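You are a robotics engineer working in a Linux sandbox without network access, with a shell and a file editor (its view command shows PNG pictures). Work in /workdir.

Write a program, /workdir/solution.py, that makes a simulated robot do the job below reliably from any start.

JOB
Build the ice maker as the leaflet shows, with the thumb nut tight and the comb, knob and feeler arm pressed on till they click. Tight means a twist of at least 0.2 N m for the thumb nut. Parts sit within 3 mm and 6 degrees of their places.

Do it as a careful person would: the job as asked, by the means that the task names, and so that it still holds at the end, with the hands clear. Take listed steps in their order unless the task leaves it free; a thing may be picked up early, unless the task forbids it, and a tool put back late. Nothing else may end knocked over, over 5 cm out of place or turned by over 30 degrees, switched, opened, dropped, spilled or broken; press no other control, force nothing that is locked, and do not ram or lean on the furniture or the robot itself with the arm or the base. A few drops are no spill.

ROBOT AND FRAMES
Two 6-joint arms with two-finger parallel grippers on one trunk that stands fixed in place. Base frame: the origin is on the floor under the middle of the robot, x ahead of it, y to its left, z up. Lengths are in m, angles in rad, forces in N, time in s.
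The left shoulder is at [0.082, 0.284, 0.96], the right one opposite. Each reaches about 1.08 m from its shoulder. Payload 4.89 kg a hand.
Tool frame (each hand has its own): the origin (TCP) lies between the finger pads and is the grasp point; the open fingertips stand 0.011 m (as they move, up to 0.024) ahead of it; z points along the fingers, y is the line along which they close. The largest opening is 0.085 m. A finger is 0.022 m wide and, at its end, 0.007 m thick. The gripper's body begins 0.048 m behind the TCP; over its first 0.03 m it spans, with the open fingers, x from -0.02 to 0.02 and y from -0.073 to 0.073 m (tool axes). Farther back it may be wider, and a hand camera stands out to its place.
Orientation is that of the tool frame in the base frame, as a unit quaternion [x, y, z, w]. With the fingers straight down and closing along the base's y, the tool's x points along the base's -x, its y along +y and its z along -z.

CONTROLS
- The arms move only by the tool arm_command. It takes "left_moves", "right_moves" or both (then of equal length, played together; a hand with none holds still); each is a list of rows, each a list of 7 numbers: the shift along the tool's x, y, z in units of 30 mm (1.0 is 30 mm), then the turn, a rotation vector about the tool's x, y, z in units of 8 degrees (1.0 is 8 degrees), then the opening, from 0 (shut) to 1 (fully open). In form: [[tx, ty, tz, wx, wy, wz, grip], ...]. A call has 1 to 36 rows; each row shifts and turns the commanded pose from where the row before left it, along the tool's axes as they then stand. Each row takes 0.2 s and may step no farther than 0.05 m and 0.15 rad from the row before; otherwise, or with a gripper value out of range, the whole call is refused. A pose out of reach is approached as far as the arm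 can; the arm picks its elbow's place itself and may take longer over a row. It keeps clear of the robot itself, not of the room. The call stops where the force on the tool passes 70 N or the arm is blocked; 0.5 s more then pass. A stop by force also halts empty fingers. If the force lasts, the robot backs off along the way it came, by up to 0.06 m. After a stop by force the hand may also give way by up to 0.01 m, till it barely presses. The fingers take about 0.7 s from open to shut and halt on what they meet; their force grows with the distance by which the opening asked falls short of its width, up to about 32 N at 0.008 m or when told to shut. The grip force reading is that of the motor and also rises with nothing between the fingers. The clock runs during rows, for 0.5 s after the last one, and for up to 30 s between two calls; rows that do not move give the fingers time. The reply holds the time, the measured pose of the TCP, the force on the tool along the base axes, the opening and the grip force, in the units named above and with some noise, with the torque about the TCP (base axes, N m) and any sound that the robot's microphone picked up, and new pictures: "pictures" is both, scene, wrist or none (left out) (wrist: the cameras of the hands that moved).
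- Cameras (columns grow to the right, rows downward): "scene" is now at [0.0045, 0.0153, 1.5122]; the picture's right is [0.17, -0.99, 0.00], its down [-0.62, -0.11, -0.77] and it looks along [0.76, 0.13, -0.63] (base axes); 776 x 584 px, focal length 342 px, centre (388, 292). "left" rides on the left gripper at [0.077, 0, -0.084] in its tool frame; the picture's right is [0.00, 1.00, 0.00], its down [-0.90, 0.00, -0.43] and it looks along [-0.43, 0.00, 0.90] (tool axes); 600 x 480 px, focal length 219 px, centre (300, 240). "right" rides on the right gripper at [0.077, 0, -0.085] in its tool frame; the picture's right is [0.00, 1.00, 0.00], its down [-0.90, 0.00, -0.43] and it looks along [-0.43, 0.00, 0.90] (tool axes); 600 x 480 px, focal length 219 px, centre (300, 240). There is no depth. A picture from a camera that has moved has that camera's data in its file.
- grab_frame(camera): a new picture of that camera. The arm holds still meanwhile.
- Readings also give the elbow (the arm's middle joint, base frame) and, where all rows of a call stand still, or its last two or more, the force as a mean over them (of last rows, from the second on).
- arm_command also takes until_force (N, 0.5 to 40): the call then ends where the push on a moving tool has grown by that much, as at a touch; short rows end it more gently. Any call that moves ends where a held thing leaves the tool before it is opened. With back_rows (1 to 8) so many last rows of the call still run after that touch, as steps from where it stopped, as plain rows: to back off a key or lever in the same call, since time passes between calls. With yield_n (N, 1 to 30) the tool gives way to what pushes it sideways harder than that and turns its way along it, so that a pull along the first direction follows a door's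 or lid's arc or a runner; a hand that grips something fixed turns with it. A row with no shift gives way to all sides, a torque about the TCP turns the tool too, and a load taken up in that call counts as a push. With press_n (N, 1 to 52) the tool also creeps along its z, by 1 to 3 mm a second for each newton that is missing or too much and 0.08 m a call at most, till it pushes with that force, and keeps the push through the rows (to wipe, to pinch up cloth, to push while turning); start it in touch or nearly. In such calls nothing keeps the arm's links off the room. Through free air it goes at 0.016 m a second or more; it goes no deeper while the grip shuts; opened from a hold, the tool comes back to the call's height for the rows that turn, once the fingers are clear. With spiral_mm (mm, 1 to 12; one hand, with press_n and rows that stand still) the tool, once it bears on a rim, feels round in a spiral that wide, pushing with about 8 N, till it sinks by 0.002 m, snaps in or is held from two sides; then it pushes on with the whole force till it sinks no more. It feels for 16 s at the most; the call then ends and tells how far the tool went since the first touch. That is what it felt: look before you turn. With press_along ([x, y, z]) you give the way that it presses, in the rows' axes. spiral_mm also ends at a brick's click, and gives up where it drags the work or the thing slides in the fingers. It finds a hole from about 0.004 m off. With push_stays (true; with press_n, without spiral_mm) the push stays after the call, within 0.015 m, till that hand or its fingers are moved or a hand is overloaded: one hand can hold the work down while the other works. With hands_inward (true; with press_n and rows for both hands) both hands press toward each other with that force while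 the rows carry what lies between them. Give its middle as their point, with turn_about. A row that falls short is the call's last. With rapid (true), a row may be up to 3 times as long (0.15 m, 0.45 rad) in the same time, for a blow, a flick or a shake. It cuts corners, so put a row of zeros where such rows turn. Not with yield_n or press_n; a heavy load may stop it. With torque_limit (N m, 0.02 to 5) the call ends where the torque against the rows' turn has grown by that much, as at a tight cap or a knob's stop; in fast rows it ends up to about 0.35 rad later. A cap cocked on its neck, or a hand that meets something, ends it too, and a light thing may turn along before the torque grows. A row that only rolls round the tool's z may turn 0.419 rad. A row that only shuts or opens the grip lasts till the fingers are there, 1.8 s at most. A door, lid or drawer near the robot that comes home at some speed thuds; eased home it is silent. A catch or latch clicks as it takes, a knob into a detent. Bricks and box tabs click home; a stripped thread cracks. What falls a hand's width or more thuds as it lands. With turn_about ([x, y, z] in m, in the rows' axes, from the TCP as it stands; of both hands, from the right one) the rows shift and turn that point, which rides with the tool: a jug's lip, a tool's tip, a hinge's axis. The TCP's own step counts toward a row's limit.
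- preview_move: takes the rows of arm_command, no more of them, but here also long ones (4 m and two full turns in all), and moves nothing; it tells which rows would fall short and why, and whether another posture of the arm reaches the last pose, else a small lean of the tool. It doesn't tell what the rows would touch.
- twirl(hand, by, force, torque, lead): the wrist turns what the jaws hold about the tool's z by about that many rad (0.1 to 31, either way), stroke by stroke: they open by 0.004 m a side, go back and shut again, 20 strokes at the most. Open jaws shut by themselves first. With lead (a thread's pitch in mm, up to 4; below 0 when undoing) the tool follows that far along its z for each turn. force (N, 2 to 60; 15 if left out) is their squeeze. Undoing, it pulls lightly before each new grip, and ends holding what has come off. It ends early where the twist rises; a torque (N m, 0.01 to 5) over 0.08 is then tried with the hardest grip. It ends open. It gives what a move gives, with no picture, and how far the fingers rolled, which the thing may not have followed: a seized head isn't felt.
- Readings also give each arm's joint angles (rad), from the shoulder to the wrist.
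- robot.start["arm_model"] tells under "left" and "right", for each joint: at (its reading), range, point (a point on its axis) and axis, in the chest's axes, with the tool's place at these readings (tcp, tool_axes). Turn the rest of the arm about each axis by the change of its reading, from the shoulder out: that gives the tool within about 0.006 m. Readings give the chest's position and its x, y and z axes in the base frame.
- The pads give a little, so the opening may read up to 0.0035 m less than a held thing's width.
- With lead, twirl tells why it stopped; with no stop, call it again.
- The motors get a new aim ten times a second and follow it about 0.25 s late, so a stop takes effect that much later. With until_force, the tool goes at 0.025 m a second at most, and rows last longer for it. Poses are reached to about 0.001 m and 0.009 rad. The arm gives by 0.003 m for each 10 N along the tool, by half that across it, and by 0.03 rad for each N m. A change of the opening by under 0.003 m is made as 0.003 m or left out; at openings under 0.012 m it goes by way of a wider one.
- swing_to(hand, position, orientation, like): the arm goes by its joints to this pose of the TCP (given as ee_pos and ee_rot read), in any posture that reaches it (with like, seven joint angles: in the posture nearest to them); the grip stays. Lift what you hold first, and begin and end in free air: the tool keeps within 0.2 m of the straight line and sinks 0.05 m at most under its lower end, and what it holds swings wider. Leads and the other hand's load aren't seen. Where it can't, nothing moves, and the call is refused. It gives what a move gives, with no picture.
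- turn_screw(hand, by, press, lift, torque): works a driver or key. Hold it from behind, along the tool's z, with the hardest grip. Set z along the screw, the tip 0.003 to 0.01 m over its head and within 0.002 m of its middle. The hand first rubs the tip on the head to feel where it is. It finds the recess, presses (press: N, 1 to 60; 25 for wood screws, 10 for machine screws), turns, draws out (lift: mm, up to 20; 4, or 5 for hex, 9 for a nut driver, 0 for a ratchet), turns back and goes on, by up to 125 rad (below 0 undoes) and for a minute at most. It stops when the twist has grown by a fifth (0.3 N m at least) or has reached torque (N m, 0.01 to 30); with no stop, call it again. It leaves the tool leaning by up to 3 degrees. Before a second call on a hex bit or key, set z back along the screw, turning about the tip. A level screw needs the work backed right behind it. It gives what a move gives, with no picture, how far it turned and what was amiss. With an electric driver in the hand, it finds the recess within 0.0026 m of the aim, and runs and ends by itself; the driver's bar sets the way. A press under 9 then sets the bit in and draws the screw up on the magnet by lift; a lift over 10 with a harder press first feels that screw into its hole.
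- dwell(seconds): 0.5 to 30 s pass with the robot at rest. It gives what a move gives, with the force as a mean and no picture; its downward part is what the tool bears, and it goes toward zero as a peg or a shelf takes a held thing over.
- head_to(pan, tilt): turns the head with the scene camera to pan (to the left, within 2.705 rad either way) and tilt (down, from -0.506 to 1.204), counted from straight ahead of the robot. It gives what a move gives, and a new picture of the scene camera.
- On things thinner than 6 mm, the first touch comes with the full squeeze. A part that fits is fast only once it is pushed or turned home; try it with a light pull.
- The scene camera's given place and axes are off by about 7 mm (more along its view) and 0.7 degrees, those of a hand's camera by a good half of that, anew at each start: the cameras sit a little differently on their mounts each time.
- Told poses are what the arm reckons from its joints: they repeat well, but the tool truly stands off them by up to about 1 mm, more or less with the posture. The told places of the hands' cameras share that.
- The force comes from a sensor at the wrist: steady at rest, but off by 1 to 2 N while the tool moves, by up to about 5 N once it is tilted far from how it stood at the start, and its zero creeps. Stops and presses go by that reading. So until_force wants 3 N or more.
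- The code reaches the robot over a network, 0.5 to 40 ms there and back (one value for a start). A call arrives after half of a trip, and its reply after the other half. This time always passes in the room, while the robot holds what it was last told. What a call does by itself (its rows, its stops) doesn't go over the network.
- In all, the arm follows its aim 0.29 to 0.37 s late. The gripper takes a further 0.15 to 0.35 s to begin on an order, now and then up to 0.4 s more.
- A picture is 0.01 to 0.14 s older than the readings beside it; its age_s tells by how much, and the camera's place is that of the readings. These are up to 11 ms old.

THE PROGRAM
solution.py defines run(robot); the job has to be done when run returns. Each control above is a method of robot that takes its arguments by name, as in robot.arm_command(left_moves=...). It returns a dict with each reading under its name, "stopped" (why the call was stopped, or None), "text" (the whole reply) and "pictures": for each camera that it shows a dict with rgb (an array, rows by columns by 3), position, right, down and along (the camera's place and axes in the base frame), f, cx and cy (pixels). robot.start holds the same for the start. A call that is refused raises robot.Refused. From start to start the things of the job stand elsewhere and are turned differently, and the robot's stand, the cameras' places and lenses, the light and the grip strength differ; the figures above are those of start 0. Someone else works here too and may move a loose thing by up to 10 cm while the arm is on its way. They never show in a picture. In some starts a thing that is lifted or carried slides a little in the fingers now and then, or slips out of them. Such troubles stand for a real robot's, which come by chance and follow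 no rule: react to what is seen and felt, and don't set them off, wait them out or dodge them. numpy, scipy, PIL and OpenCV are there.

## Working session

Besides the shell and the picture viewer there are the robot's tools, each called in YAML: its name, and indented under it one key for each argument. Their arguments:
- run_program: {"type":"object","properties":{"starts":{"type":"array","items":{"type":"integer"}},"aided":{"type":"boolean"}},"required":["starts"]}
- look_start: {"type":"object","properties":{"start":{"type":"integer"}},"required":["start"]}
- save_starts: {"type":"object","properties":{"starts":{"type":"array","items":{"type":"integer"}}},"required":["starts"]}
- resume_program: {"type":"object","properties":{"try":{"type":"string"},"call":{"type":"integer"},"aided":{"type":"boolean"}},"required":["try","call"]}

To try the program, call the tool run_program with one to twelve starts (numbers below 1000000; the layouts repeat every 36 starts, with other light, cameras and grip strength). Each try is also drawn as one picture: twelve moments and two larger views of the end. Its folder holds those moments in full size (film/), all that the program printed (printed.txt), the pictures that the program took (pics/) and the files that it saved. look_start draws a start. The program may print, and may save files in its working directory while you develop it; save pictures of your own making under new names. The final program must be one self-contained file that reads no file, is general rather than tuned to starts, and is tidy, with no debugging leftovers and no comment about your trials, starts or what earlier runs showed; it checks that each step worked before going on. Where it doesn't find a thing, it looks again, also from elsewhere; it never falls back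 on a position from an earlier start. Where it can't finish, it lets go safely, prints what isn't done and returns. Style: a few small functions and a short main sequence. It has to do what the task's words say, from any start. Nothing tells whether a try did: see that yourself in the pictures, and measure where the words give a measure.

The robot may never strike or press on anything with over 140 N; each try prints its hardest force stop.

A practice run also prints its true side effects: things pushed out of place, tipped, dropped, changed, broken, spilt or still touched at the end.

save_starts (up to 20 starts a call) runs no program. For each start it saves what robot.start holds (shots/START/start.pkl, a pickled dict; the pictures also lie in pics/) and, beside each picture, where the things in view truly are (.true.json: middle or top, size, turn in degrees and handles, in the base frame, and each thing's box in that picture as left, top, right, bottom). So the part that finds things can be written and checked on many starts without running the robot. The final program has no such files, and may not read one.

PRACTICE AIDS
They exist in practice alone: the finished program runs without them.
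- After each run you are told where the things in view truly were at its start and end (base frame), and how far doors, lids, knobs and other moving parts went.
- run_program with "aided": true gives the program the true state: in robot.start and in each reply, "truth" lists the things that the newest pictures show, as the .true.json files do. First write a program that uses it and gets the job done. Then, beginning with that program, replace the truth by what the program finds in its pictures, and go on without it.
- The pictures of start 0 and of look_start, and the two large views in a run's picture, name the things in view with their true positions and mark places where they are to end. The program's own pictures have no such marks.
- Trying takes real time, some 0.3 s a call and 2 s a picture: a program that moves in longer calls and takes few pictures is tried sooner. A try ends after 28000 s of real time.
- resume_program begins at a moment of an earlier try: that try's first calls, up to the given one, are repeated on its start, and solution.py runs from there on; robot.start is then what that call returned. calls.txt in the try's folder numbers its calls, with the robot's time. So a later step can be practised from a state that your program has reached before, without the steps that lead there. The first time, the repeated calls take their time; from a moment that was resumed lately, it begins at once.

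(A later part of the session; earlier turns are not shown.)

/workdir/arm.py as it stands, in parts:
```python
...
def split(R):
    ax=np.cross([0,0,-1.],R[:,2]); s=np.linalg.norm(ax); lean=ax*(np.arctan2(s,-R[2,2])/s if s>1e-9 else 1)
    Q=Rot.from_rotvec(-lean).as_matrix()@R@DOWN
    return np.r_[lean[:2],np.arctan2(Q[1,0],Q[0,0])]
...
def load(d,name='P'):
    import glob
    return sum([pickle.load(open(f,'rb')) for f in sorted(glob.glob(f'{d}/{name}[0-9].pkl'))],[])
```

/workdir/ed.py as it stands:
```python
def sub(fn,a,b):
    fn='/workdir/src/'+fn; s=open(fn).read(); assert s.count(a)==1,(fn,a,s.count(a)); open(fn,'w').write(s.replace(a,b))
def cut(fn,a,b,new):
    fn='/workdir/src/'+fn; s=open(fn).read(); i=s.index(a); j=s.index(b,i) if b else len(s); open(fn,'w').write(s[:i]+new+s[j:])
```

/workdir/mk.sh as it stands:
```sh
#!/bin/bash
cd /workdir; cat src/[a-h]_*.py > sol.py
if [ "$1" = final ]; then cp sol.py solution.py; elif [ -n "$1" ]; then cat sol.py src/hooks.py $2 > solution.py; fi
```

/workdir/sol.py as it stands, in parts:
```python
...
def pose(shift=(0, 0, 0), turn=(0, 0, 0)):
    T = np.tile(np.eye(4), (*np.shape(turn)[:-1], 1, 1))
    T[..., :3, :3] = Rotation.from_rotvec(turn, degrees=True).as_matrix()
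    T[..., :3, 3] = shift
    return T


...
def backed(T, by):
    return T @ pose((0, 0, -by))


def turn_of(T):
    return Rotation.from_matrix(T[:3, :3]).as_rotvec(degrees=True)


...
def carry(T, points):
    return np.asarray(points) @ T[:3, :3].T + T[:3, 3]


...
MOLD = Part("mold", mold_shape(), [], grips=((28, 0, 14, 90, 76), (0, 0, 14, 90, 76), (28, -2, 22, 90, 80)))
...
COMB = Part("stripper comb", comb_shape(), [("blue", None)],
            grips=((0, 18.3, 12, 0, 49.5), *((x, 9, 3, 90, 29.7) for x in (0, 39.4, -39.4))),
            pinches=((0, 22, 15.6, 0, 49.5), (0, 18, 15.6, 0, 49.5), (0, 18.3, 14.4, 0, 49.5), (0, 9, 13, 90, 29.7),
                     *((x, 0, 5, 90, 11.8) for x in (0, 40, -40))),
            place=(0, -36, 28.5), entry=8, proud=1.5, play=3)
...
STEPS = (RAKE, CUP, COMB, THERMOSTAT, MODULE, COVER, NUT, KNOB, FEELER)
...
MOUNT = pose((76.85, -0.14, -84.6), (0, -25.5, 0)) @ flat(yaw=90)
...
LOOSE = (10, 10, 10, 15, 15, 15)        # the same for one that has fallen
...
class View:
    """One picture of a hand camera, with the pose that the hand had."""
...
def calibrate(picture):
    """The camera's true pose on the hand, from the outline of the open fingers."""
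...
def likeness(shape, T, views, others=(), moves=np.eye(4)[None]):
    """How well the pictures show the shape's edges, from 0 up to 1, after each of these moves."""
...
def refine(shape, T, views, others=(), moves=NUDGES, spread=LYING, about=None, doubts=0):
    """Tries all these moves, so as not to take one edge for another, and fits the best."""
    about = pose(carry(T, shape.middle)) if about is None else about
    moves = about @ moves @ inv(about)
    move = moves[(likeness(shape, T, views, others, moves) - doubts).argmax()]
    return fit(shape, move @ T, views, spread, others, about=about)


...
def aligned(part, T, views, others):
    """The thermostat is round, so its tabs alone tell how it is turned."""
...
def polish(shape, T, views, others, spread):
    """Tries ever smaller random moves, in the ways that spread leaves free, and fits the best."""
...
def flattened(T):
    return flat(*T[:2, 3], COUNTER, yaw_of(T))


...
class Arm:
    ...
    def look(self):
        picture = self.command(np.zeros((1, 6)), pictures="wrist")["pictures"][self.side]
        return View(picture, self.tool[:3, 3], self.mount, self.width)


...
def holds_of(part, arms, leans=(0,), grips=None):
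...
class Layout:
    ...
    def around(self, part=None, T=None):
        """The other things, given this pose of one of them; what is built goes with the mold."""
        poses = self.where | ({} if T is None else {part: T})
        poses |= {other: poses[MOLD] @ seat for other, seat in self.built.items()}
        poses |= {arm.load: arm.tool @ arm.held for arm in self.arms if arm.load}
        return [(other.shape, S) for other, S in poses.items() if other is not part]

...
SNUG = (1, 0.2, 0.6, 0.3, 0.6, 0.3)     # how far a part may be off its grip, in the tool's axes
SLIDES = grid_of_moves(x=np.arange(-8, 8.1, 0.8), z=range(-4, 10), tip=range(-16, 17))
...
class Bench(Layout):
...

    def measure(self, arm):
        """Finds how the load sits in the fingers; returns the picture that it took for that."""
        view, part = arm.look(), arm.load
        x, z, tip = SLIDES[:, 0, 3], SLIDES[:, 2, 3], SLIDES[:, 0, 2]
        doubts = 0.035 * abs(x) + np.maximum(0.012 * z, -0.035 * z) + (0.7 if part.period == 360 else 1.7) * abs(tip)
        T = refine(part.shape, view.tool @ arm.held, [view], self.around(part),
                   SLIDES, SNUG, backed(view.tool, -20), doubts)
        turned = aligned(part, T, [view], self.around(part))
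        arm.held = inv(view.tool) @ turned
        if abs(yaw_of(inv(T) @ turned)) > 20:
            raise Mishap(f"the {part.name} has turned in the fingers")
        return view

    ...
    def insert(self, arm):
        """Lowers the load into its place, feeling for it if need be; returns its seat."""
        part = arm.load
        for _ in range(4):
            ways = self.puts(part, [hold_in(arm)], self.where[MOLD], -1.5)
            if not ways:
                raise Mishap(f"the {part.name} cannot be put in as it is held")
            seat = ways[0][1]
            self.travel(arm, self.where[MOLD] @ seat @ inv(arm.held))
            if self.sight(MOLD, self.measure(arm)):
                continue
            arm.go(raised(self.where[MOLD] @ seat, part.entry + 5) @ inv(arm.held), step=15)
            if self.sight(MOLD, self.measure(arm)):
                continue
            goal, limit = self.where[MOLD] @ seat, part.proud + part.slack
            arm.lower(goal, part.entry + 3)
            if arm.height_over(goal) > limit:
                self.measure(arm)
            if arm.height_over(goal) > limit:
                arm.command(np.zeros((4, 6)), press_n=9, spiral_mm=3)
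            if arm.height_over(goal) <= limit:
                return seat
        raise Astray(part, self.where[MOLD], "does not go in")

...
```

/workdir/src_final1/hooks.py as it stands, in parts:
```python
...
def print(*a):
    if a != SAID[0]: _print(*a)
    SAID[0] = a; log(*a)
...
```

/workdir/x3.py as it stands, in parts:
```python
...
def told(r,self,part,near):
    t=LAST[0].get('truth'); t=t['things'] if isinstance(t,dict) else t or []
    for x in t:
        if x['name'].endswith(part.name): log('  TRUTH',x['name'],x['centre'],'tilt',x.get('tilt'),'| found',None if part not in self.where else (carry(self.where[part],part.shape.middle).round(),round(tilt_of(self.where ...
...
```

View /tmp/c136.png

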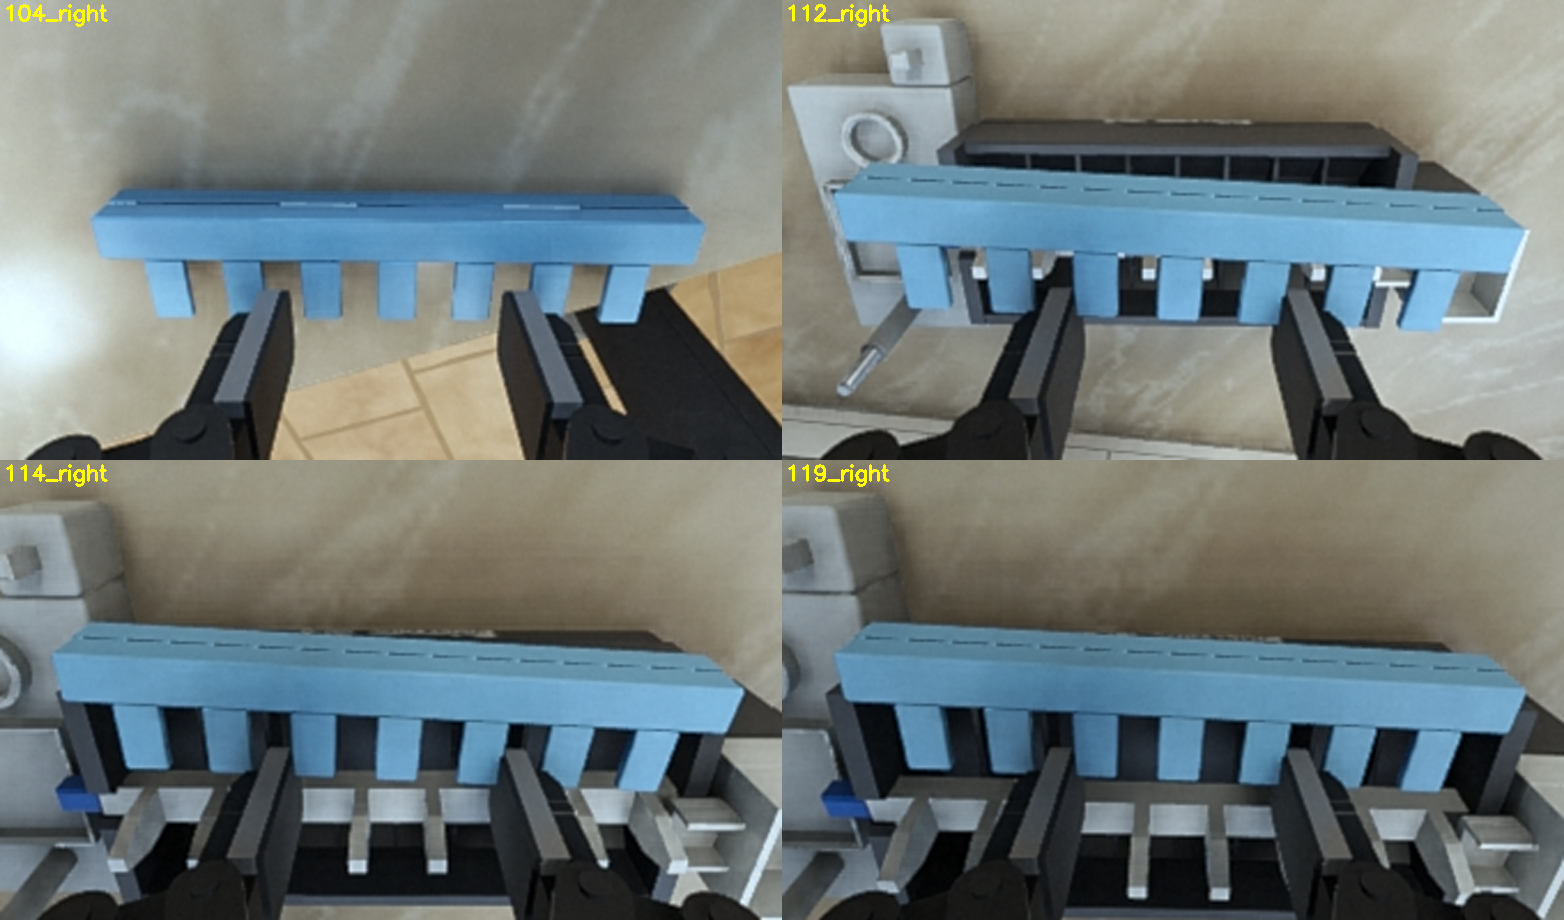

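```bash
cd /workdir && cp solution.py final_12of12.py && rm -rf src_final2 && cp -r src src_final2 && cat > t136.py <<'E'
import json,cv2,numpy as np
from sol import *
np.set_printoptions(suppress=True,precision=2,linewidth=200)
r='runs/056_start136/pics/'
def pic(n):
    p=json.load(open(r+n+'.json')); p['rgb']=cv2.imread(r+n+'.png')[...,::-1].copy(); return p
mount=calibrate(pic('000_right'))
def view(n,w):
    p=pic(n); told=np.stack([p['right'],p['down'],p['along']],1); R=pose(turn=turn_of(told@MOUNT[:3,:3].T))
    tcp=1000*np.array(p['position'])-carry(R,MOUNT[:3,3])
    return View(p,tcp,mount,w)
def show(T): return np.r_[T[:3,3],turn_of(T)]
v=view('104_right',52.5)
hs=[h for h in holds_of(COMB,[None])][:2]
for h in hs:
    T=refine(COMB.shape,flattened(backed(v.tool,-20)@inv(h.tool)),[v]); print('on counter',likeness(COMB.shape,T,[v]),show(T))
for h in hs:
    held=inv(h.tool); print('hold',show(held))
    for n in ('112_right','114_right','119_right'):
        v=view(n,49)
        x,z,tip=SLIDES[:,0,3],SLIDES[:,2,3],SLIDES[:,0,2]
        doubts=0.035*abs(x)+np.maximum(0.012*z,-0.035*z)+0.7*abs(tip)
        T=refine(COMB.shape,v.tool@held,[v],(),SLIDES,SNUG,backed(v.tool,-20),doubts)
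        a=pose((0,0,20)); held=inv(v.tool)@T
        P=T
        best=max(((likeness(COMB.shape,S,[v]),i,S) for i,S in enumerate(polish(COMB.shape,backed(v.tool,-20)@pose((dx,0,dz),(0,tp,yw))@inv(backed(v.tool,-20))@v.tool@inv(h.tool),[v],(),LOOSE) for dx in (0,4,8) for dz in (0,) for tp in (0,) for yw in (-3,0,3))))
        print(n,'now %.2f'%likeness(COMB.shape,T,[v]),show(inv(a)@held@h.tool@a),'| free %.2f'%best[0],show(inv(a)@inv(v.tool)@best[2]@h.tool@a), show(best[2]))
E
timeout 500 python3 t136.py; ls; ls runs/050_start122 | head -20
```

```text
on counter 0.7524533824280683 [645.68 225.63 885.23   0.01   0.    68.99]
on counter 0.3550255116180971 [ 616.68  236.11  885.23   -0.02   -0.03 -110.82]
hold [  18.3    -0.     32.73  127.28 -127.28   -0.  ]
112_right now 0.23 [ 0.04  0.02 -0.18 -0.06  0.12  0.06] | free 0.83 [ 9.48  0.13 -0.57  0.31  2.03  3.39] [790.11 -63.5  987.08  -2.05   1.74 -92.73]
114_right now 0.50 [ 6.76  0.16 -0.69  0.04  0.22  0.41] | free 0.91 [ 9.47  0.1  -0.66  0.24  1.94  3.32] [789.08 -63.33 929.41  -1.73   1.42 -93.17]
119_right now 0.48 [ 7.18  0.22 -0.89 -0.02  0.37  0.83] | free 0.91 [ 9.5   0.13 -0.75  0.21  1.86  3.31] [796.87 -63.59 924.02  -1.59   1.35 -93.06]
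hold [ -18.3     0.     32.73 -127.28 -127.28    0.  ]
112_right now 0.08 [ 0.05 -0.03  0.12 -0.04  0.38  0.07] | free 0.49 [14.84  0.46 -0.54  0.47 -2.38  3.44] [822.24 -65.06 986.97  -1.83  -1.31  87.19]
114_right now 0.21 [ 5.42  0.04 -0.12  0.07  1.02 -0.05] | free 0.57 [16.22 -9.32 -1.52  1.31 -0.27  3.19] [819.37 -75.01 929.71  -1.15   0.81  86.94]
119_right now 0.26 [ 9.97  0.15 -0.63  0.11  1.26  0.19] | free 0.50 [17.61  0.57 -2.24 -0.13 12.63  2.35] [822.51 -64.71 921.22   9.99   9.74  87.5 ]
__pycache__
arm.py
ba.py
chk_end.py
d_a.txt
d_b.txt
data
dbg.py
dev.py
dims.pkl
dry.py
dry.txt
dry2.txt
dry_new.txt
e.py
e1.py
e2.py
e3.py
e4.py
e5.py
e6.py
e7.py
ed.py
empty.py
final_12of12.py
fitdims.py
fitgrip.py
grip.pkl
h1.py
h1a.txt
h1b.txt
h2.py
h3.py
h4.py
h5.py
h6.py
h7.py
h8.py
k1.pkl
k1.py
k2.py
k3.py
k4.py
k5.py
k6.py
k7.py
layouts.pkl
layouts.txt
lg
lib.py
m1.py
m2.py
m3.py
m4.py
m5.py
mk.sh
mkdrops.py
mkx.py
mv.py
mvs.py
mvs.txt
n1.py
n2.py
n3.py
o0.txt
o1.txt
o2.txt
oc0.txt
oc1.txt
of0.txt
of1.txt
pics
q1.py
q10.py
q11.py
q12.py
q13.py
q14.py
q15.py
q16.py
q2.py
q3.py
q4.py
q5.py
q6.py
q7.py
q8.py
q9.py
qa.txt
qb.txt
r1.py
rect.py
refit.py
rs
runs
sheet.py
sheet_end.py
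shots
sol.py
sol2.py
sol_old.py
solution.py
src
src_final1
src_final2
src_old
src_old2
src_old3
src_old4
src_old5
src_old6
st.py
stands.py
start0
sv.py
sv2.py
t.py
t1.png
t1.py
t136.py
t2.py
t3.py
tri.py
v
vis.py
x1.py
x2.py
x3.py
x4.py
x5.py
x5b.py
x6.py
calls.txt
film
film.png
held.pkl
log.txt
pics
printed.txt
sight.pkl
solution.py
state.pkl
views0.pkl
views1.pkl
```

```bash
cd /workdir && ls runs/*/held.pkl | wc -l && cat > h9.py <<'E'
import sys,glob,pickle,os,cv2,numpy as np,time
from sol import *
np.set_printoptions(suppress=True,precision=1,linewidth=200)
def loads(fn):
    with open(fn,'rb') as f:
        while True:
            try: yield pickle.load(f)
            except EOFError: return
PN={p.name:p for p in (MOLD,*STEPS)}
def show(T): return np.r_[T[:3,3],turn_of(T)]
runs=[os.path.dirname(f) for f in sorted(glob.glob('runs/*/held.pkl'))]
runs=[r for r in runs if int(r[5:8])>=23][int(sys.argv[1])::2]
out=[];t0=time.time()
for r in runs[::-1]:
    if time.time()-t0>480: break
    V=[v for f in sorted(glob.glob(r+'/views*.pkl')) for v in loads(f)]
    for n,name,before,after,others in loads(r+'/held.pkl'):
        if n>=len(V): continue
        p,tcp,mount,w=V[n]; p=dict(p); p['rgb']=cv2.imdecode(p['rgb'],1); v=View(p,tcp,mount,w); part=PN[name]
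        others=[(PN[k].shape,S) for k,S in others]
        T=v.tool@after; l0=float(likeness(part.shape,T,[v],others))
        F=polish(part.shape,T,[v],others,LOOSE); l1=float(likeness(part.shape,F,[v],others))
        a=pose((0,0,20)); d=show(inv(a)@inv(v.tool)@F@inv(after)@a)
        out.append((r,n,name,l0,l1,d))
pickle.dump(out,open(f'/tmp/h9_{sys.argv[1]}.pkl','wb')); print(len(out),len({o[0] for o in out}),len(runs))
E
(OMP_NUM_THREADS=1 timeout 550 python3 h9.py 0 & OMP_NUM_THREADS=1 timeout 550 python3 h9.py 1; wait) && python3 - <<'E'
import pickle,numpy as np
np.set_printoptions(suppress=True,precision=1,linewidth=200)
o=pickle.load(open('/tmp/h9_0.pkl','rb'))+pickle.load(open('/tmp/h9_1.pkl','rb'))
for name in sorted({x[2] for x in o}):
    l=np.array([(x[3],x[4]-x[3]) for x in o if x[2]==name]); print(name,len(l),'like pct',(100*np.percentile(l[:,0],[0,5,50])).round(),'gain pct',(100*np.percentile(l[:,1],[50,95,100])).round())
for x in sorted(o,key=lambda x:x[3]-x[4])[:30]: print(x[0],x[1],x[2],'%.2f %.2f'%x[3:5],x[5])
E
```

```text
86
372 22 22
678 23 23
drive module 82 like pct [46. 63. 71.] gain pct [-0.  2. 12.]
ejector rake 88 like pct [62. 66. 75.] gain pct [0. 1. 1.]
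feeler arm 91 like pct [56. 67. 74.] gain pct [0. 3. 9.]
fill cup 90 like pct [58. 64. 74.] gain pct [0. 1. 4.]
head cover 235 like pct [52. 60. 64.] gain pct [-0.  0. 13.]
size knob 215 like pct [34. 52. 62.] gain pct [ 4. 12. 17.]
stripper comb 90 like pct [68. 77. 84.] gain pct [-0.  0.  2.]
thermostat 77 like pct [26. 40. 47.] gain pct [ 2. 11. 19.]
thumb nut 82 like pct [31. 59. 81.] gain pct [1. 5. 9.]
runs/026_start27 55 thermostat 0.33 0.53 [-2.4 -0.1  5.1  8.1 37.9 -1.7]
runs/052_start2 179 size knob 0.64 0.81 [  0.5  -0.2  -2.5 -20.8 -11.6  -7.9]
runs/024_start105 54 thermostat 0.26 0.43 [  7.7   1.7  -9.1  -2.6 -19.9  13.5]
runs/026_start27 46 thermostat 0.31 0.46 [ -3.9   1.6   8.8   8.8  -0.9 -24.1]
runs/033_start4 273 size knob 0.51 0.65 [ 1.9  0.7 -3.1 -3.1 -6.7 51.7]
runs/033_start4 402 size knob 0.49 0.63 [  1.7   0.2  -2.3   0.   -6.6 -24.2]
runs/033_start4 312 size knob 0.50 0.64 [  1.3   0.1  -1.6  -0.2  -6.  -22.5]
runs/033_start4 404 size knob 0.57 0.71 [  1.4  -0.1  -2.    2.   -6.3 -15.8]
runs/052_start20 118 head cover 0.72 0.85 [-0.2 -0.2  0.2  0.4 -0.   0.4]
runs/033_start4 299 size knob 0.59 0.72 [  1.8  -0.3  -2.6   2.5  -5.7 -32.8]
runs/033_start4 267 size knob 0.52 0.65 [ 1.6  0.7 -2.6 -3.5 -5.4 53.3]
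runs/033_start4 317 size knob 0.60 0.72 [  1.1  -0.3  -1.7   3.8  -5.1 -26.8]
runs/033_start4 420 size knob 0.53 0.65 [  2.4  -0.5  -3.5   2.4  -6.1 -29.9]
runs/033_start4 348 size knob 0.51 0.63 [  2.    0.2  -2.7   0.3  -6.9 -22.2]
runs/033_start4 345 size knob 0.49 0.61 [  2.4  -0.4  -3.2   3.1  -6.1 -26.5]
runs/033_start4 270 size knob 0.54 0.66 [ 1.5  0.6 -2.8 -4.1 -6.1 67.7]
runs/033_start4 327 size knob 0.53 0.65 [  1.4  -0.4  -1.9   2.4  -4.6 -25.3]
runs/052_start20 74 thermostat 0.40 0.52 [-3.4 -0.3  4.1  3.1 -7.2 -9.9]
runs/033_start4 417 size knob 0.49 0.61 [  1.7  -0.   -2.4  -0.7  -6.3 -23.9]
runs/033_start4 357 size knob 0.53 0.64 [  0.8  -0.2  -1.2   2.   -5.4 -32. ]
runs/026_start9 43 drive module 0.46 0.58 [ 1.4  0.2 -2.  -1.5  1.6 -0.8]
runs/033_start4 297 size knob 0.51 0.62 [  1.5  -0.4  -2.1   1.9  -7.  -25.9]
runs/033_start4 360 size knob 0.54 0.66 [  1.8   0.1  -2.8   0.   -6.9 -22.5]
runs/026_start19 96 size knob 0.57 0.68 [ 6.7  1.3 -5.6 -2.2  5.5 -2.9]
runs/033_start4 284 size knob 0.61 0.72 [  1.8  -0.1  -2.5   2.   -4.9 -20.2]
runs/033_start4 278 size knob 0.61 0.71 [ 1.8 -0.  -2.5  0.9 -5.7 -0.9]
runs/033_start4 282 size knob 0.53 0.64 [ 2.5  0.1 -3.6 -0.5 -6.6 -5. ]
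runs/033_start4 342 size knob 0.50 0.60 [  1.6  -0.2  -2.1   1.9  -6.1 -23.2]
runs/033_start4 315 size knob 0.47 0.58 [  1.9  -0.4  -2.7   3.2  -5.3 -17. ]
runs/033_start4 272 size knob 0.61 0.72 [ 2.1 -0.1 -2.7  1.2 -6.4 -0.9]
```

```bash
cd /workdir && python3 - <<'E'
import ed,glob
f=[x.split('/')[-1] for x in glob.glob('src/[a-h]_*.py') if 'def measure' in open(x).read()][0]; print(f)
ed.sub(f,'''        view, part = arm.look(), arm.load
''','''        view, part, others = arm.look(), arm.load, self.around(arm.load)
''')
ed.sub(f,'''        T = refine(part.shape, view.tool @ arm.held, [view], self.around(part),
                   SLIDES, SNUG, backed(view.tool, -20), doubts)
        turned = aligned(part, T, [view], self.around(part))
''','''        T = refine(part.shape, view.tool @ arm.held, [view], others, SLIDES, SNUG, backed(view.tool, -20), doubts)
        askew = polish(part.shape, T, [view], others, LOOSE)
        if likeness(part.shape, askew, [view], others) > likeness(part.shape, T, [view], others) + 0.25:
            T = askew
        turned = aligned(part, T, [view], others)
''')
ed.sub(f,'''press_n=9, spiral_mm=3)
''','''press_n=9, spiral_mm=3)
                self.measure(arm)
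''')
E
./mk.sh dev empty.py; diff final_12of12.py sol.py
cat > t136b.py <<'E'
exec(open('t136.py').read().split("v=view('104")[0])
import time
class A: pass
h=list(holds_of(COMB,[None]))[0]
a=A(); a.load=COMB; a.held=inv(h.tool); b=Bench([]); b.around=lambda *x:[]
for n in ('112_right','114_right','119_right'):
    v=view(n,49); a.look=lambda:v; t=time.time(); b.measure(a); p=pose((0,0,20))
    print(n,'%.2f'%likeness(COMB.shape,v.tool@a.held,[v]),show(inv(p)@a.held@h.tool@p),'%.1fs'%(time.time()-t))
E
python3 t136b.py; grep -h -B3 -A2 -iE "spiral|sank|felt" runs/0[2-5]*/log.txt | grep -iE "spiral|sank|felt" | cut -c1-230 | head -30
```

```text
g_bench.py
1262c1262
<         view, part = arm.look(), arm.load
---
>         view, part, others = arm.look(), arm.load, self.around(arm.load)
1265,1267c1265,1269
<         T = refine(part.shape, view.tool @ arm.held, [view], self.around(part),
<                    SLIDES, SNUG, backed(view.tool, -20), doubts)
<         turned = aligned(part, T, [view], self.around(part))
---
>         T = refine(part.shape, view.tool @ arm.held, [view], others, SLIDES, SNUG, backed(view.tool, -20), doubts)
>         askew = polish(part.shape, T, [view], others, LOOSE)
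>         if likeness(part.shape, askew, [view], others) > likeness(part.shape, T, [view], others) + 0.25:
>             T = askew
>         turned = aligned(part, T, [view], others)
1326a1329
>                 self.measure(arm)
112_right 0.83 [ 9.48  0.13 -0.57  0.3   2.03  3.38] 0.9s
114_right 0.91 [ 9.47  0.11 -0.65  0.27  1.97  3.33] 0.6s
119_right 0.91 [ 9.5   0.13 -0.74  0.23  1.89  3.32] 0.6s
    268 r 622.2 [ 769.3 -133.2  938.5] [ -0.5  -0.3 -90.2] w6.0/34 F [-0.2  0.4  1. ] T [-0.07, 0.03, 0.0] stopped in row 4 (right hand): it sank and bears again, or is held from two sides; the commanded pose is now t {'the right 
    59 r 180.1 [845.2 -55.3 945.5] [-1.1 -0.6 89.4] w12.2/38 F [-0.1  1.4 -0.2] T [-0.16, -0.12, 0.07] stopped in row 4 (right hand): it sank and bears again, or is held from two sides; the commanded pose is now t {'the right tool
    391 r 967.5 [ 785.4 -111.4  937.5] [ -1.1   0.2 -95.3] w6.1/36 F [-1.   1.9  0.8] T [-0.25, -0.03, 0.0] stopped in row 4 (right hand): it sank and bears again, or is held from two sides; the commanded pose is now t {'the right
    53 l 135.9 [785.4 236.3 954. ] [ 0.  -0.  89.9] w38.0/51 F [-0.7 -0.1  1.9] T [0.2, -0.14, 0.01] stopped in row 4 (left hand): it sank and bears again, or is held from two sides; the commanded pose is now th {'the left tool we
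    46 r 115.3 [ 834.5 -124.6  944.9] [  0.9   0.1 -90. ] w12.0/49 F [-0.4  0.5  0.9] T [-0.03, -0.05, 0.0] stopped in row 4 (right hand): it sank and bears again, or is held from two sides; the commanded pose is now t {'the right
    321 r 838.9 [ 764.6 -198.4  937.6] [ -1.8  -0.7 -86.3] w6.0/47 F [-0.3  0.6  1.5] T [-0.12, -0.03, -0.02] stopped in row 4 (right hand): it sank and bears again, or is held from two sides; the commanded pose is now t {'the rig
    241 r 626.6 [748.9 -29.5 937.8] [  0.7   0.4 -96.9] w6.0/40 F [-0.1 -0.3  3. ] T [0.06, -0.03, 0.02] stopped in row 4 (right hand): it sank and bears again, or is held from two sides; the commanded pose is now t {'the right to
    678 l 1956.1 [717.8  67.1 938.2] [ 0.4  0.2 89.6] w6.1/30 F [-0.2  0.   1.1] T [-0.03, -0.1, -0.01] stopped in row 4 (left hand): it sank and bears again, or is held from two sides; the commanded pose is now th {'the left tool
    429 l 1102.2 [732.   15.8 938.5] [ -1.6  -0.1 -95.4] w6.0/42 F [-0.6  1.9  2.6] T [-0.22, -0.08, 0.0] stopped in row 4 (left hand): it sank and bears again, or is held from two sides; the commanded pose is now th {'the left to
    36 l 104.3 [784.4 135.1 945.6] [ 0.4 -0.1 90. ] w11.9/37 F [ 1.  -0.1  1.4] T [0.06, 0.03, 0.04] stopped in row 4 (left hand): it sank and bears again, or is held from two sides; the commanded pose is now th {'the left tool we
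    68 r 154.1 [844.  -41.3 950.9] [ -0.8  -0.  -89.8] w38.0/41 F [-0.4  0.1  0. ] T [-0.03, -0.06, 0.01] stopped in row 4 (right hand): it sank and bears again, or is held from two sides; the commanded pose is now t {'the right t
    294 r 702.8 [ 778.4 -211.5  937.4] [-1.  -0.  90.3] w6.1/40 F [-0.3 -0.2  0.6] T [0.0, -0.08, 0.0] stopped in row 4 (right hand): it sank and bears again, or is held from two sides; the commanded pose is now t {'the right tool
```

```bash
cd /workdir && grep -cE "it sank and bears" runs/0[2-5]*/log.txt | grep -v ':0'
```

```text
runs/022_start28/log.txt:1
runs/024_start105/log.txt:2
runs/027_start108/log.txt:1
runs/030_start115/log.txt:2
runs/031_start112/log.txt:1
runs/033_start0/log.txt:1
runs/033_start9/log.txt:1
runs/050_start122/log.txt:1
runs/050_start123/log.txt:2
```

run_program:
  starts: [136]

```text
start 136: the program ran to its end; ended at 625 s after 256 calls; force stops 0; side effects: none; picture: runs/057_start136/film.png
truly, at the start (base frame, m): ejector rake middle [0.8, 0.222, 0.9], turned -30.0 degrees; fill cup middle [0.793, 0.13, 0.908], turned 173.0 degrees; mold thermostat middle [0.717, 0.063, 0.893], turned 31.0 degrees; drive module middle [0.781, -0.299, 0.91], turned 2.0 degrees; head cover middle [0.849, -0.425, 0.905], turned -56.0 degrees; stripper comb middle [0.639, 0.228, 0.893], turned 69.0 degrees; thumb nut middle [0.851, -0.27, 0.893], turned 81.0 degrees; size knob middle [0.72, -0.297, 0.892], turned -79.0 degrees; feeler arm middle [0.701, -0.065, 0.894], turned -75.0 degrees; ice mold middle [0.824, -0.079, 0.926], turned -90.0 degrees
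truly, at the end (base frame, m): ejector rake middle [0.846, -0.067, 0.934], turned -96.0 degrees; fill cup middle [0.857, 0.034, 0.928], turned -96.0 degrees; mold thermostat middle [0.799, -0.173, 0.919], turned 84.0 degrees; head cover middle [0.835, -0.176, 0.931], turned -96.0 degrees; stripper comb middle [0.82, -0.058, 0.922], turned -96.0 degrees; thumb nut middle [0.873, -0.18, 0.96], turned 63.0 degrees; size knob middle [0.827, -0.178, 0.959], turned -69.0 degrees; feeler arm middle [0.777, -0.084, 0.92], turned -96.0 degrees
truly, parts that move: sandwich press plate turns from 0 (shut) to 100 (open) degrees: -0 at the start, -0 to -0 on the way, -0 at the end; sandwich press switch turns from -7 (shut) to 7 (open) degrees: -7 at the start, -7 to -7 on the way, -7 at the end; relay drawer slides from 0 (shut) to 110 (open) mm: 0 at the start, 0 to 0 on the way, 0 at the end; door switch drawer slides from 0 (shut) to 110 (open) mm: 0 at the start, 0 to 0 on the way, 0 at the end; union drawer slides from 0 (shut) to 110 (open) mm: 0 at the start, 0 to 0 on the way, 0 at the end
```

```bash
cd /workdir && grep -E "held|lowered|in_seat|sank|heard|snap|click|torque" runs/057_start136/log.txt | cut -c1-200
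```

```text
 held ejector rake 0.63 d [-0.14 -0.04 -0.62  0.02 -0.08  0.09] [714.15 156.71 986.33   0.04   0.17  29.58]
 lowered ejector rake 0.62 [ 0.58 -0.38  0.62 -0.   -0.05 -0.35]
 held ejector rake 0.67 d [ 0.23 -0.07 -1.32 -0.09 -0.09  0.08] [834.87 -64.01 986.72  -0.34   0.11 -89.98]
 held ejector rake 0.69 d [ 0.06  0.03 -0.14 -0.05  0.02 -0.02] [835.01 -63.84 936.26  -0.28   0.07 -89.97]
 lowered ejector rake 0.53 [ 0.54  0.48  0.53  0.48 -0.04 -0.18]
 in_seat ejector rake 0.62 1
 held fill cup 0.68 d [-0.14 -0.04 -0.24  0.03  0.13 -0.04] [836.52  37.33 985.56   0.33  -2.04 -89.94]
 held fill cup 0.68 d [ 0.14 -0.02 -0.12  0.06  0.06 -0.07] [835.46  37.09 926.66   0.14  -0.12 -89.47]
 lowered fill cup -0.25 [-0.03 -0.25 -0.25 -0.13 -0.14  0.22]
 in_seat fill cup 0.72 1
 held stripper comb 0.85 d [ 0.55 -0.03 -0.33  0.26  2.25  0.09] [799.47 -64.34 984.71  -1.92   1.92 -89.66]
 held stripper comb 0.87 d [0.03 0.01 0.01 0.07 0.51 0.01] [799.55 -64.54 927.67  -0.81   0.42 -89.7 ]
 lowered stripper comb 1.29 [0.12 0.26 1.29 0.4  0.12 0.09]
 in_seat stripper comb 0.93 1
 lowered None 1.99 [-0.21 -0.15 -1.99  0.08 -0.36  0.34]
    98 r 213.7 [799.6 -64.1 954.9] [-0.  -0.8 -0.3] w0.0/39 F [-6.6 -2.4 34.3] T [-0.06, 0.34, 0.01]  {'heard': 'snap'}
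 in_seat stripper comb 0.94 1
 held thermostat 0.53 d [ 0.07  0.08  0.03  0.03  0.13 -0.59] [ 798.84 -179.77  984.38    0.43    0.5    90.47]
 held thermostat 0.54 d [0.06 0.02 0.06 0.02 0.13 0.12] [ 799.14 -179.98  921.32    0.05    0.22   90.36]
 lowered thermostat -0.05 [-0.21 -0.31 -0.05  0.12  0.32 -0.06]
 in_seat thermostat 0.48 1
 held drive module 0.7 d [ 0.32 -0.04 -0.43  0.08 -0.92 -0.  ] [ 838.66 -182.64  984.53    0.9    -1.14  -89.74]
 held drive module 0.71 d [ 0.31  0.   -0.47  0.02 -0.12  0.01] [ 838.34 -181.98  926.52    0.22    0.38  -90.34]
 lowered drive module 0.44 [-0.02  0.34  0.44 -0.08 -0.08  0.16]
 in_seat drive module 0.79 1
 held head cover 0.86 d [-0.01  0.01 -0.78  0.01 -0.42  0.  ] [ 834.58 -179.11  984.48    0.2     0.18  -89.59]
 held head cover 0.86 d [-0.01  0.01  0.    0.01 -0.03  0.  ] [ 835.57 -180.18  974.28   -0.21   -0.22  -90.12]
 lowered head cover 0.29 [-0.57  0.97  0.29  0.21  0.05 -0.2 ]
 in_seat head cover 0.9 1
 held thumb nut 0.84 d [ 0.15 -0.01 -0.13  0.02 -0.02 -0.  ] [ 873.46 -179.29  985.33    0.04    0.18    0.08]
 held thumb nut 0.83 d [ 0.08 -0.01 -0.17  0.02 -0.05 -0.  ] [ 872.39 -179.3   973.89    0.02    0.13    0.08]
 lowered thumb nut 6.3 [ 0.56 -0.23  6.3   0.32 -0.06 -0.03]
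 in_seat thumb nut 0.85 1
    181 r 510.6 [ 872.5 -179.4  978.6] [ 0.1 -0.8 -4.2] w35.6/0 F [1.3 0.1 0.5] T [0.0, 0.18, 0.0] the twist at the wrist rose to the torque asked for {'fingers rolled': 3.526, 'strokes': 4}
    183 r 512.8 [ 872.5 -179.4  978.6] [ 0.1 -0.8 -5.7] w23.8/48 F [ 1.2 -0.6  0.4] T [0.1, 0.14, -0.26] stopped in row 3 (right hand): the torque grew by the amount asked; the commanded pose is now t
 held size knob 0.65 d [-0.03 -0.    0.27 -0.   -0.04 -0.  ] [ 827.66 -177.31  984.43    0.54    0.27   -5.76]
 held size knob 0.61 d [-0.06 -0.01  0.07 -0.   -0.04 -0.  ] [ 826.64 -177.35  967.86    0.07   -0.25   -5.77]
 lowered size knob 1.06 [ 0.24 -0.08  1.06 -0.08  0.21 -0.04]
 in_seat size knob 0.85 1
 lowered None 3.03 [ 0.19  0.53 -3.03  0.03  0.02  0.03]
    212 r 558.3 [ 827.2 -176.7  991.2] [ 0.2 -0.5 -5.8] w0.0/39 F [-2.5 -1.1 25.4] T [0.02, 0.22, 0.03]  {'heard': 'snap'}
 in_seat size knob 0.83 1
 held feeler arm 0.76 d [-0.21 -0.08 -0.56 -0.03  0.18  0.21] [ 770.55 -148.26  985.51    0.34   -0.19  -96.06]
 held feeler arm 0.78 d [ 0.   -0.02 -0.37 -0.01 -0.01  0.02] [ 769.86 -149.19  927.61   -0.08    0.17  -95.59]
 lowered feeler arm 10.67 [-0.06 -0.35 10.67  0.02 -0.21  0.02]
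 held feeler arm 0.8 d [ 0.07 -0.01 -0.23 -0.01  0.06  0.01] [ 770.62 -149.21  922.13   -0.2     0.    -95.66]
    234 r 590.8 [ 773.6 -119.7  937.3] [ -1.2   0.3 -95.8] w5.9/47 F [ 0.  -0.5  1.1] T [0.1, 0.05, 0.01] stopped in row 4 (right hand): it sank and bears again, or is held from two sides; the command
 held feeler arm 0.82 d [ 0.01  0.02 -0.15 -0.    0.2  -0.05] [ 770.37 -149.32  913.4    -0.78   -0.36  -95.83]
 in_seat feeler arm 0.8 1
 lowered None 3.34 [-0.87 -0.65 -3.34  0.04 -0.02  0.19]
    249 r 615.2 [ 772.1 -150.3  953.8] [-0.  -0.1 -5.6] w0.0/39 F [-3.6 -3.8 25.5] T [-0.05, 0.26, -0.13]  {'heard': 'snap'}
 in_seat feeler arm 0.77 1
```

```bash
cd /workdir && ./mk.sh final && diff final_12of12.py solution.py | grep -c '^[<>]' ; grep -nE "pickle|open\(|truth|LOGF|import " solution.py; md5sum solution.py; cp solution.py final3.py
```

```text
11
7:from contextlib import suppress
8:from dataclasses import dataclass
9:from functools import cache, cached_property
10:from itertools import product
12:import cv2
13:import numpy as np
14:from numpy.linalg import inv, norm
15:from scipy.spatial import ConvexHull
16:from scipy.spatial.transform import Rotation
88a2c35b72a191155577f5f512ec3db3  solution.py
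```

run_program:
  starts: [138,139,140,141,142,143]

```text
start 138: the program ran to its end; ended at 721 s after 304 calls; force stops 0; side effects: none; picture: runs/058_start138/film.png
truly, at the start (base frame, m): ejector rake middle [0.685, 0.15, 0.9], turned -109.0 degrees; fill cup middle [0.827, 0.06, 0.908], turned 79.0 degrees; mold thermostat middle [0.898, 0.11, 0.893], turned -49.0 degrees; drive module middle [0.718, -0.365, 0.91], turned -29.0 degrees; head cover middle [0.694, -0.479, 0.905], turned -93.0 degrees; stripper comb middle [0.841, 0.236, 0.893], turned -90.0 degrees; thumb nut middle [0.889, -0.298, 0.893], turned -171.0 degrees; size knob middle [0.685, -0.198, 0.892], turned -138.0 degrees; feeler arm middle [0.706, -0.089, 0.894], turned 92.0 degrees
truly, at the end (base frame, m): ejector rake middle [0.809, -0.125, 0.934], turned -86.0 degrees; fill cup middle [0.803, -0.024, 0.928], turned -86.0 degrees; mold thermostat middle [0.781, -0.236, 0.919], turned -86.0 degrees; head cover middle [0.817, -0.234, 0.931], turned -86.0 degrees; stripper comb middle [0.783, -0.12, 0.922], turned -86.0 degrees; thumb nut middle [0.855, -0.232, 0.96], turned 175.0 degrees; size knob middle [0.809, -0.238, 0.959], turned -138.0 degrees; feeler arm middle [0.744, -0.153, 0.92], turned -86.0 degrees; sandwich press switch middle [0.879, 0.6, 0.913], turned to -7.0 degrees (shut -7.0, open 7.0)
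truly, parts that move: sandwich press switch turns from -7 (shut) to 7 (open) degrees: -7 at the start, -7 to -7 on the way, -7 at the end; sandwich press plate turns from 0 (shut) to 100 (open) degrees: -0 at the start, -0 to -0 on the way, -0 at the end

start 139: the program ran to its end; ended at 971 s after 399 calls; force stops 0; side effects: none; picture: runs/058_start139/film.png
truly, at the start (base frame, m): ejector rake middle [0.712, 0.289, 0.9], turned -99.0 degrees; fill cup middle [0.879, 0.209, 0.908], turned -57.0 degrees; mold thermostat middle [0.815, 0.226, 0.893], turned -93.0 degrees; drive module middle [0.71, -0.079, 0.91], turned 74.0 degrees; head cover middle [0.87, -0.257, 0.905], turned -121.0 degrees; stripper comb middle [0.888, 0.289, 0.893], turned -167.0 degrees; thumb nut middle [0.771, -0.141, 0.893], turned -80.0 degrees; size knob middle [0.733, -0.005, 0.892], turned 156.0 degrees; feeler arm middle [0.767, 0.098, 0.894], turned -98.0 degrees
truly, at the end (base frame, m): ejector rake middle [0.818, 0.026, 0.934], turned -92.0 degrees; fill cup middle [0.821, 0.127, 0.928], turned -92.0 degrees; head cover middle [0.814, -0.084, 0.931], turned -92.0 degrees; stripper comb middle [0.791, 0.033, 0.922], turned -92.0 degrees; thumb nut middle [0.852, -0.085, 0.96], turned -157.0 degrees; size knob middle [0.806, -0.086, 0.959], turned 170.0 degrees; feeler arm middle [0.75, 0.004, 0.92], turned -92.0 degrees
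truly, parts that move: sandwich press switch turns from -7 (shut) to 7 (open) degrees: -7 at the start, -7 to -7 on the way, -7 at the end; relay drawer slides from 0 (shut) to 110 (open) mm: 0 at the start, 0 to 0 on the way, 0 at the end; door switch drawer slides from 0 (shut) to 110 (open) mm: 0 at the start, 0 to 0 on the way, 0 at the end; union drawer slides from 0 (shut) to 110 (open) mm: 0 at the start, 0 to 0 on the way, 0 at the end
Trouble: the feeler arm has slipped out of the fingers.
Trouble: the thumb nut has slipped out of the fingers.

start 140: the program ran to its end; ended at 672 s after 296 calls; force stops 0; side effects: none; picture: runs/058_start140/film.png
truly, at the start (base frame, m): ejector rake middle [0.703, 0.252, 0.9], turned 102.0 degrees; fill cup middle [0.88, 0.163, 0.908], turned 155.0 degrees; mold thermostat middle [0.709, 0.121, 0.893], turned 109.0 degrees; drive module middle [0.809, -0.228, 0.91], turned 73.0 degrees; head cover middle [0.753, -0.394, 0.905], turned -112.0 degrees; stripper comb middle [0.71, 0.397, 0.893], turned -15.0 degrees; thumb nut middle [0.885, -0.211, 0.893], turned 63.0 degrees; size knob middle [0.666, -0.183, 0.892], turned 28.0 degrees; feeler arm middle [0.679, -0.019, 0.894], turned 132.0 degrees
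truly, at the end (base frame, m): ejector rake middle [0.819, -0.018, 0.934], turned -91.0 degrees; fill cup middle [0.82, 0.083, 0.928], turned -91.0 degrees; mold thermostat middle [0.781, -0.127, 0.919], turned 89.0 degrees; drive module middle [0.821, -0.126, 0.936], turned -91.0 degrees; head cover middle [0.817, -0.128, 0.931], turned -91.0 degrees; stripper comb middle [0.792, -0.012, 0.922], turned -91.0 degrees; thumb nut middle [0.855, -0.129, 0.96], turned 73.0 degrees; size knob middle [0.809, -0.131, 0.959], turned 19.0 degrees; feeler arm middle [0.752, -0.041, 0.92], turned -91.0 degrees; bread roll middle [0.92, 0.41, 0.908]
truly, parts that move: sandwich press switch turns from -7 (shut) to 7 (open) degrees: -7 at the start, -7 to -7 on the way, -7 at the end; relay drawer slides from 0 (shut) to 110 (open) mm: 0 at the start, 0 to 0 on the way, 0 at the end; door switch drawer slides from 0 (shut) to 110 (open) mm: 0 at the start, 0 to 0 on the way, 0 at the end; union drawer slides from 0 (shut) to 110 (open) mm: 0 at the start, 0 to 0 on the way, 0 at the end

start 141: the program ran to its end; ended at 708 s after 310 calls; force stops 0; side effects: none; picture: runs/058_start141/film.png
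truly, at the start (base frame, m): ejector rake middle [0.718, 0.139, 0.9], turned -105.0 degrees; fill cup middle [0.87, 0.134, 0.908], turned -80.0 degrees; mold thermostat middle [0.856, 0.192, 0.893], turned 45.0 degrees; drive module middle [0.89, -0.262, 0.91], turned 17.0 degrees; head cover middle [0.835, -0.397, 0.905], turned -65.0 degrees; stripper comb middle [0.8, 0.152, 0.893], turned 80.0 degrees; thumb nut middle [0.821, -0.297, 0.893], turned -153.0 degrees; size knob middle [0.796, -0.248, 0.892], turned 18.0 degrees; feeler arm middle [0.719, -0.114, 0.894], turned 59.0 degrees; ice mold middle [0.874, -0.079, 0.926], turned -90.0 degrees
truly, at the end (base frame, m): ejector rake middle [0.846, -0.06, 0.934], turned -90.0 degrees; fill cup middle [0.845, 0.041, 0.928], turned -90.0 degrees; mold thermostat middle [0.811, -0.17, 0.919], turned 90.0 degrees; drive module middle [0.851, -0.168, 0.936], turned -90.0 degrees; head cover middle [0.846, -0.17, 0.931], turned -89.0 degrees; stripper comb middle [0.82, -0.054, 0.922], turned -90.0 degrees; thumb nut middle [0.885, -0.17, 0.96], turned -159.0 degrees; size knob middle [0.839, -0.173, 0.959], turned -25.0 degrees; feeler arm middle [0.779, -0.085, 0.92], turned -90.0 degrees
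truly, parts that move: sandwich press switch turns from -7 (shut) to 7 (open) degrees: -7 at the start, -7 to -7 on the way, -7 at the end; sandwich press plate turns from 0 (shut) to 100 (open) degrees: -0 at the start, -0 to -0 on the way, -0 at the end; relay drawer slides from 0 (shut) to 110 (open) mm: 0 at the start, 0 to 0 on the way, 0 at the end; door switch drawer slides from 0 (shut) to 110 (open) mm: 0 at the start, 0 to 0 on the way, 0 at the end; union drawer slides from 0 (shut) to 110 (open) mm: 0 at the start, 0 to 0 on the way, 0 at the end

start 142: the program ran to its end; ended at 1076 s after 432 calls; force stops 0; side effects: none; picture: runs/058_start142/film.png
truly, at the start (base frame, m): ejector rake middle [0.73, 0.231, 0.9], turned -90.0 degrees; fill cup middle [0.788, 0.157, 0.908], turned 100.0 degrees; mold thermostat middle [0.78, 0.104, 0.893], turned -59.0 degrees; drive module middle [0.913, -0.312, 0.91], turned 160.0 degrees; head cover middle [0.913, -0.438, 0.905], turned -94.0 degrees; stripper comb middle [0.836, 0.362, 0.893], turned 137.0 degrees; thumb nut middle [0.732, -0.213, 0.893], turned -62.0 degrees; size knob middle [0.733, -0.126, 0.892], turned -39.0 degrees; feeler arm middle [0.78, -0.307, 0.894], turned -162.0 degrees
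truly, at the end (base frame, m): ejector rake middle [0.835, -0.067, 0.934], turned -85.0 degrees; fill cup middle [0.825, 0.034, 0.928], turned -85.0 degrees; mold thermostat middle [0.809, -0.18, 0.919], turned -84.0 degrees; drive module middle [0.849, -0.174, 0.936], turned -85.0 degrees; head cover middle [0.844, -0.177, 0.931], turned -85.0 degrees; stripper comb middle [0.808, -0.063, 0.922], turned -85.0 degrees; thumb nut middle [0.883, -0.173, 0.96], turned -87.0 degrees; size knob middle [0.837, -0.18, 0.959], turned -41.0 degrees; feeler arm middle [0.77, -0.097, 0.92], turned -85.0 degrees
truly, parts that move: sandwich press plate turns from 0 (shut) to 100 (open) degrees: -0 at the start, -0 to -0 on the way, -0 at the end; sandwich press switch turns from -7 (shut) to 7 (open) degrees: -7 at the start, -7 to -7 on the way, -7 at the end; union drawer slides from 0 (shut) to 110 (open) mm: 0 at the start, 0 to 0 on the way, 0 at the end; door switch drawer slides from 0 (shut) to 110 (open) mm: 0 at the start, 0 to 0 on the way, 0 at the end; hinge cam drawer slides from 0 (shut) to 110 (open) mm: 0 at the start, 0 to 0 on the way, 0 at the end; fuse drawer slides from 0 (shut) to 110 (open) mm: -0 at the start, -0 to -0 on the way, -0 at the end; timer drawer slides from 0 (shut) to 110 (open) mm: 0 at the start, 0 to 0 on the way, 0 at the end; relay drawer slides from 0 (shut) to 110 (open) mm: 0 at the start, 0 to 0 on the way, 0 at the end
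Trouble: the head cover has slipped out of the fingers.

start 143: the program ran to its end; ended at 677 s after 307 calls; force stops 0; side effects: none; picture: runs/058_start143/film.png
truly, at the start (base frame, m): ejector rake middle [0.713, 0.266, 0.9], turned -90.0 degrees; fill cup middle [0.904, 0.315, 0.908], turned 75.0 degrees; mold thermostat middle [0.791, 0.308, 0.893], turned -121.0 degrees; drive module middle [0.842, -0.142, 0.91], turned 5.0 degrees; head cover middle [0.837, -0.279, 0.905], turned -62.0 degrees; stripper comb middle [0.773, 0.467, 0.893], turned -99.0 degrees; thumb nut middle [0.904, -0.126, 0.893], turned 141.0 degrees; size knob middle [0.75, -0.09, 0.892], turned 82.0 degrees; feeler arm middle [0.676, 0.044, 0.894], turned -135.0 degrees
truly, at the end (base frame, m): ejector rake middle [0.792, 0.081, 0.934], turned -93.0 degrees; fill cup middle [0.798, 0.182, 0.928], turned -93.0 degrees; mold thermostat middle [0.75, -0.027, 0.919], turned -93.0 degrees; drive module middle [0.79, -0.027, 0.936], turned -93.0 degrees; head cover middle [0.786, -0.029, 0.931], turned -93.0 degrees; stripper comb middle [0.766, 0.089, 0.922], turned -93.0 degrees; thumb nut middle [0.824, -0.031, 0.96], turned 126.0 degrees; size knob middle [0.778, -0.031, 0.959], turned 27.0 degrees; feeler arm middle [0.724, 0.061, 0.92], turned -93.0 degrees; bread roll middle [0.92, 0.51, 0.908]
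truly, parts that move: sandwich press switch turns from -7 (shut) to 7 (open) degrees: -7 at the start, -7 to -7 on the way, -7 at the end; relay drawer slides from 0 (shut) to 110 (open) mm: 0 at the start, 0 to 0 on the way, 0 at the end; door switch drawer slides from 0 (shut) to 110 (open) mm: 0 at the start, 0 to 0 on the way, 0 at the end; union drawer slides from 0 (shut) to 110 (open) mm: 0 at the start, 0 to 0 on the way, 0 at the end; overload drawer slides from 0 (shut) to 110 (open) mm: -0 at the start, -0 to -0 on the way, -0 at the end; o-ring drawer slides from 0 (shut) to 110 (open) mm: 0 at the start, 0 to 0 on the way, 0 at the end
```

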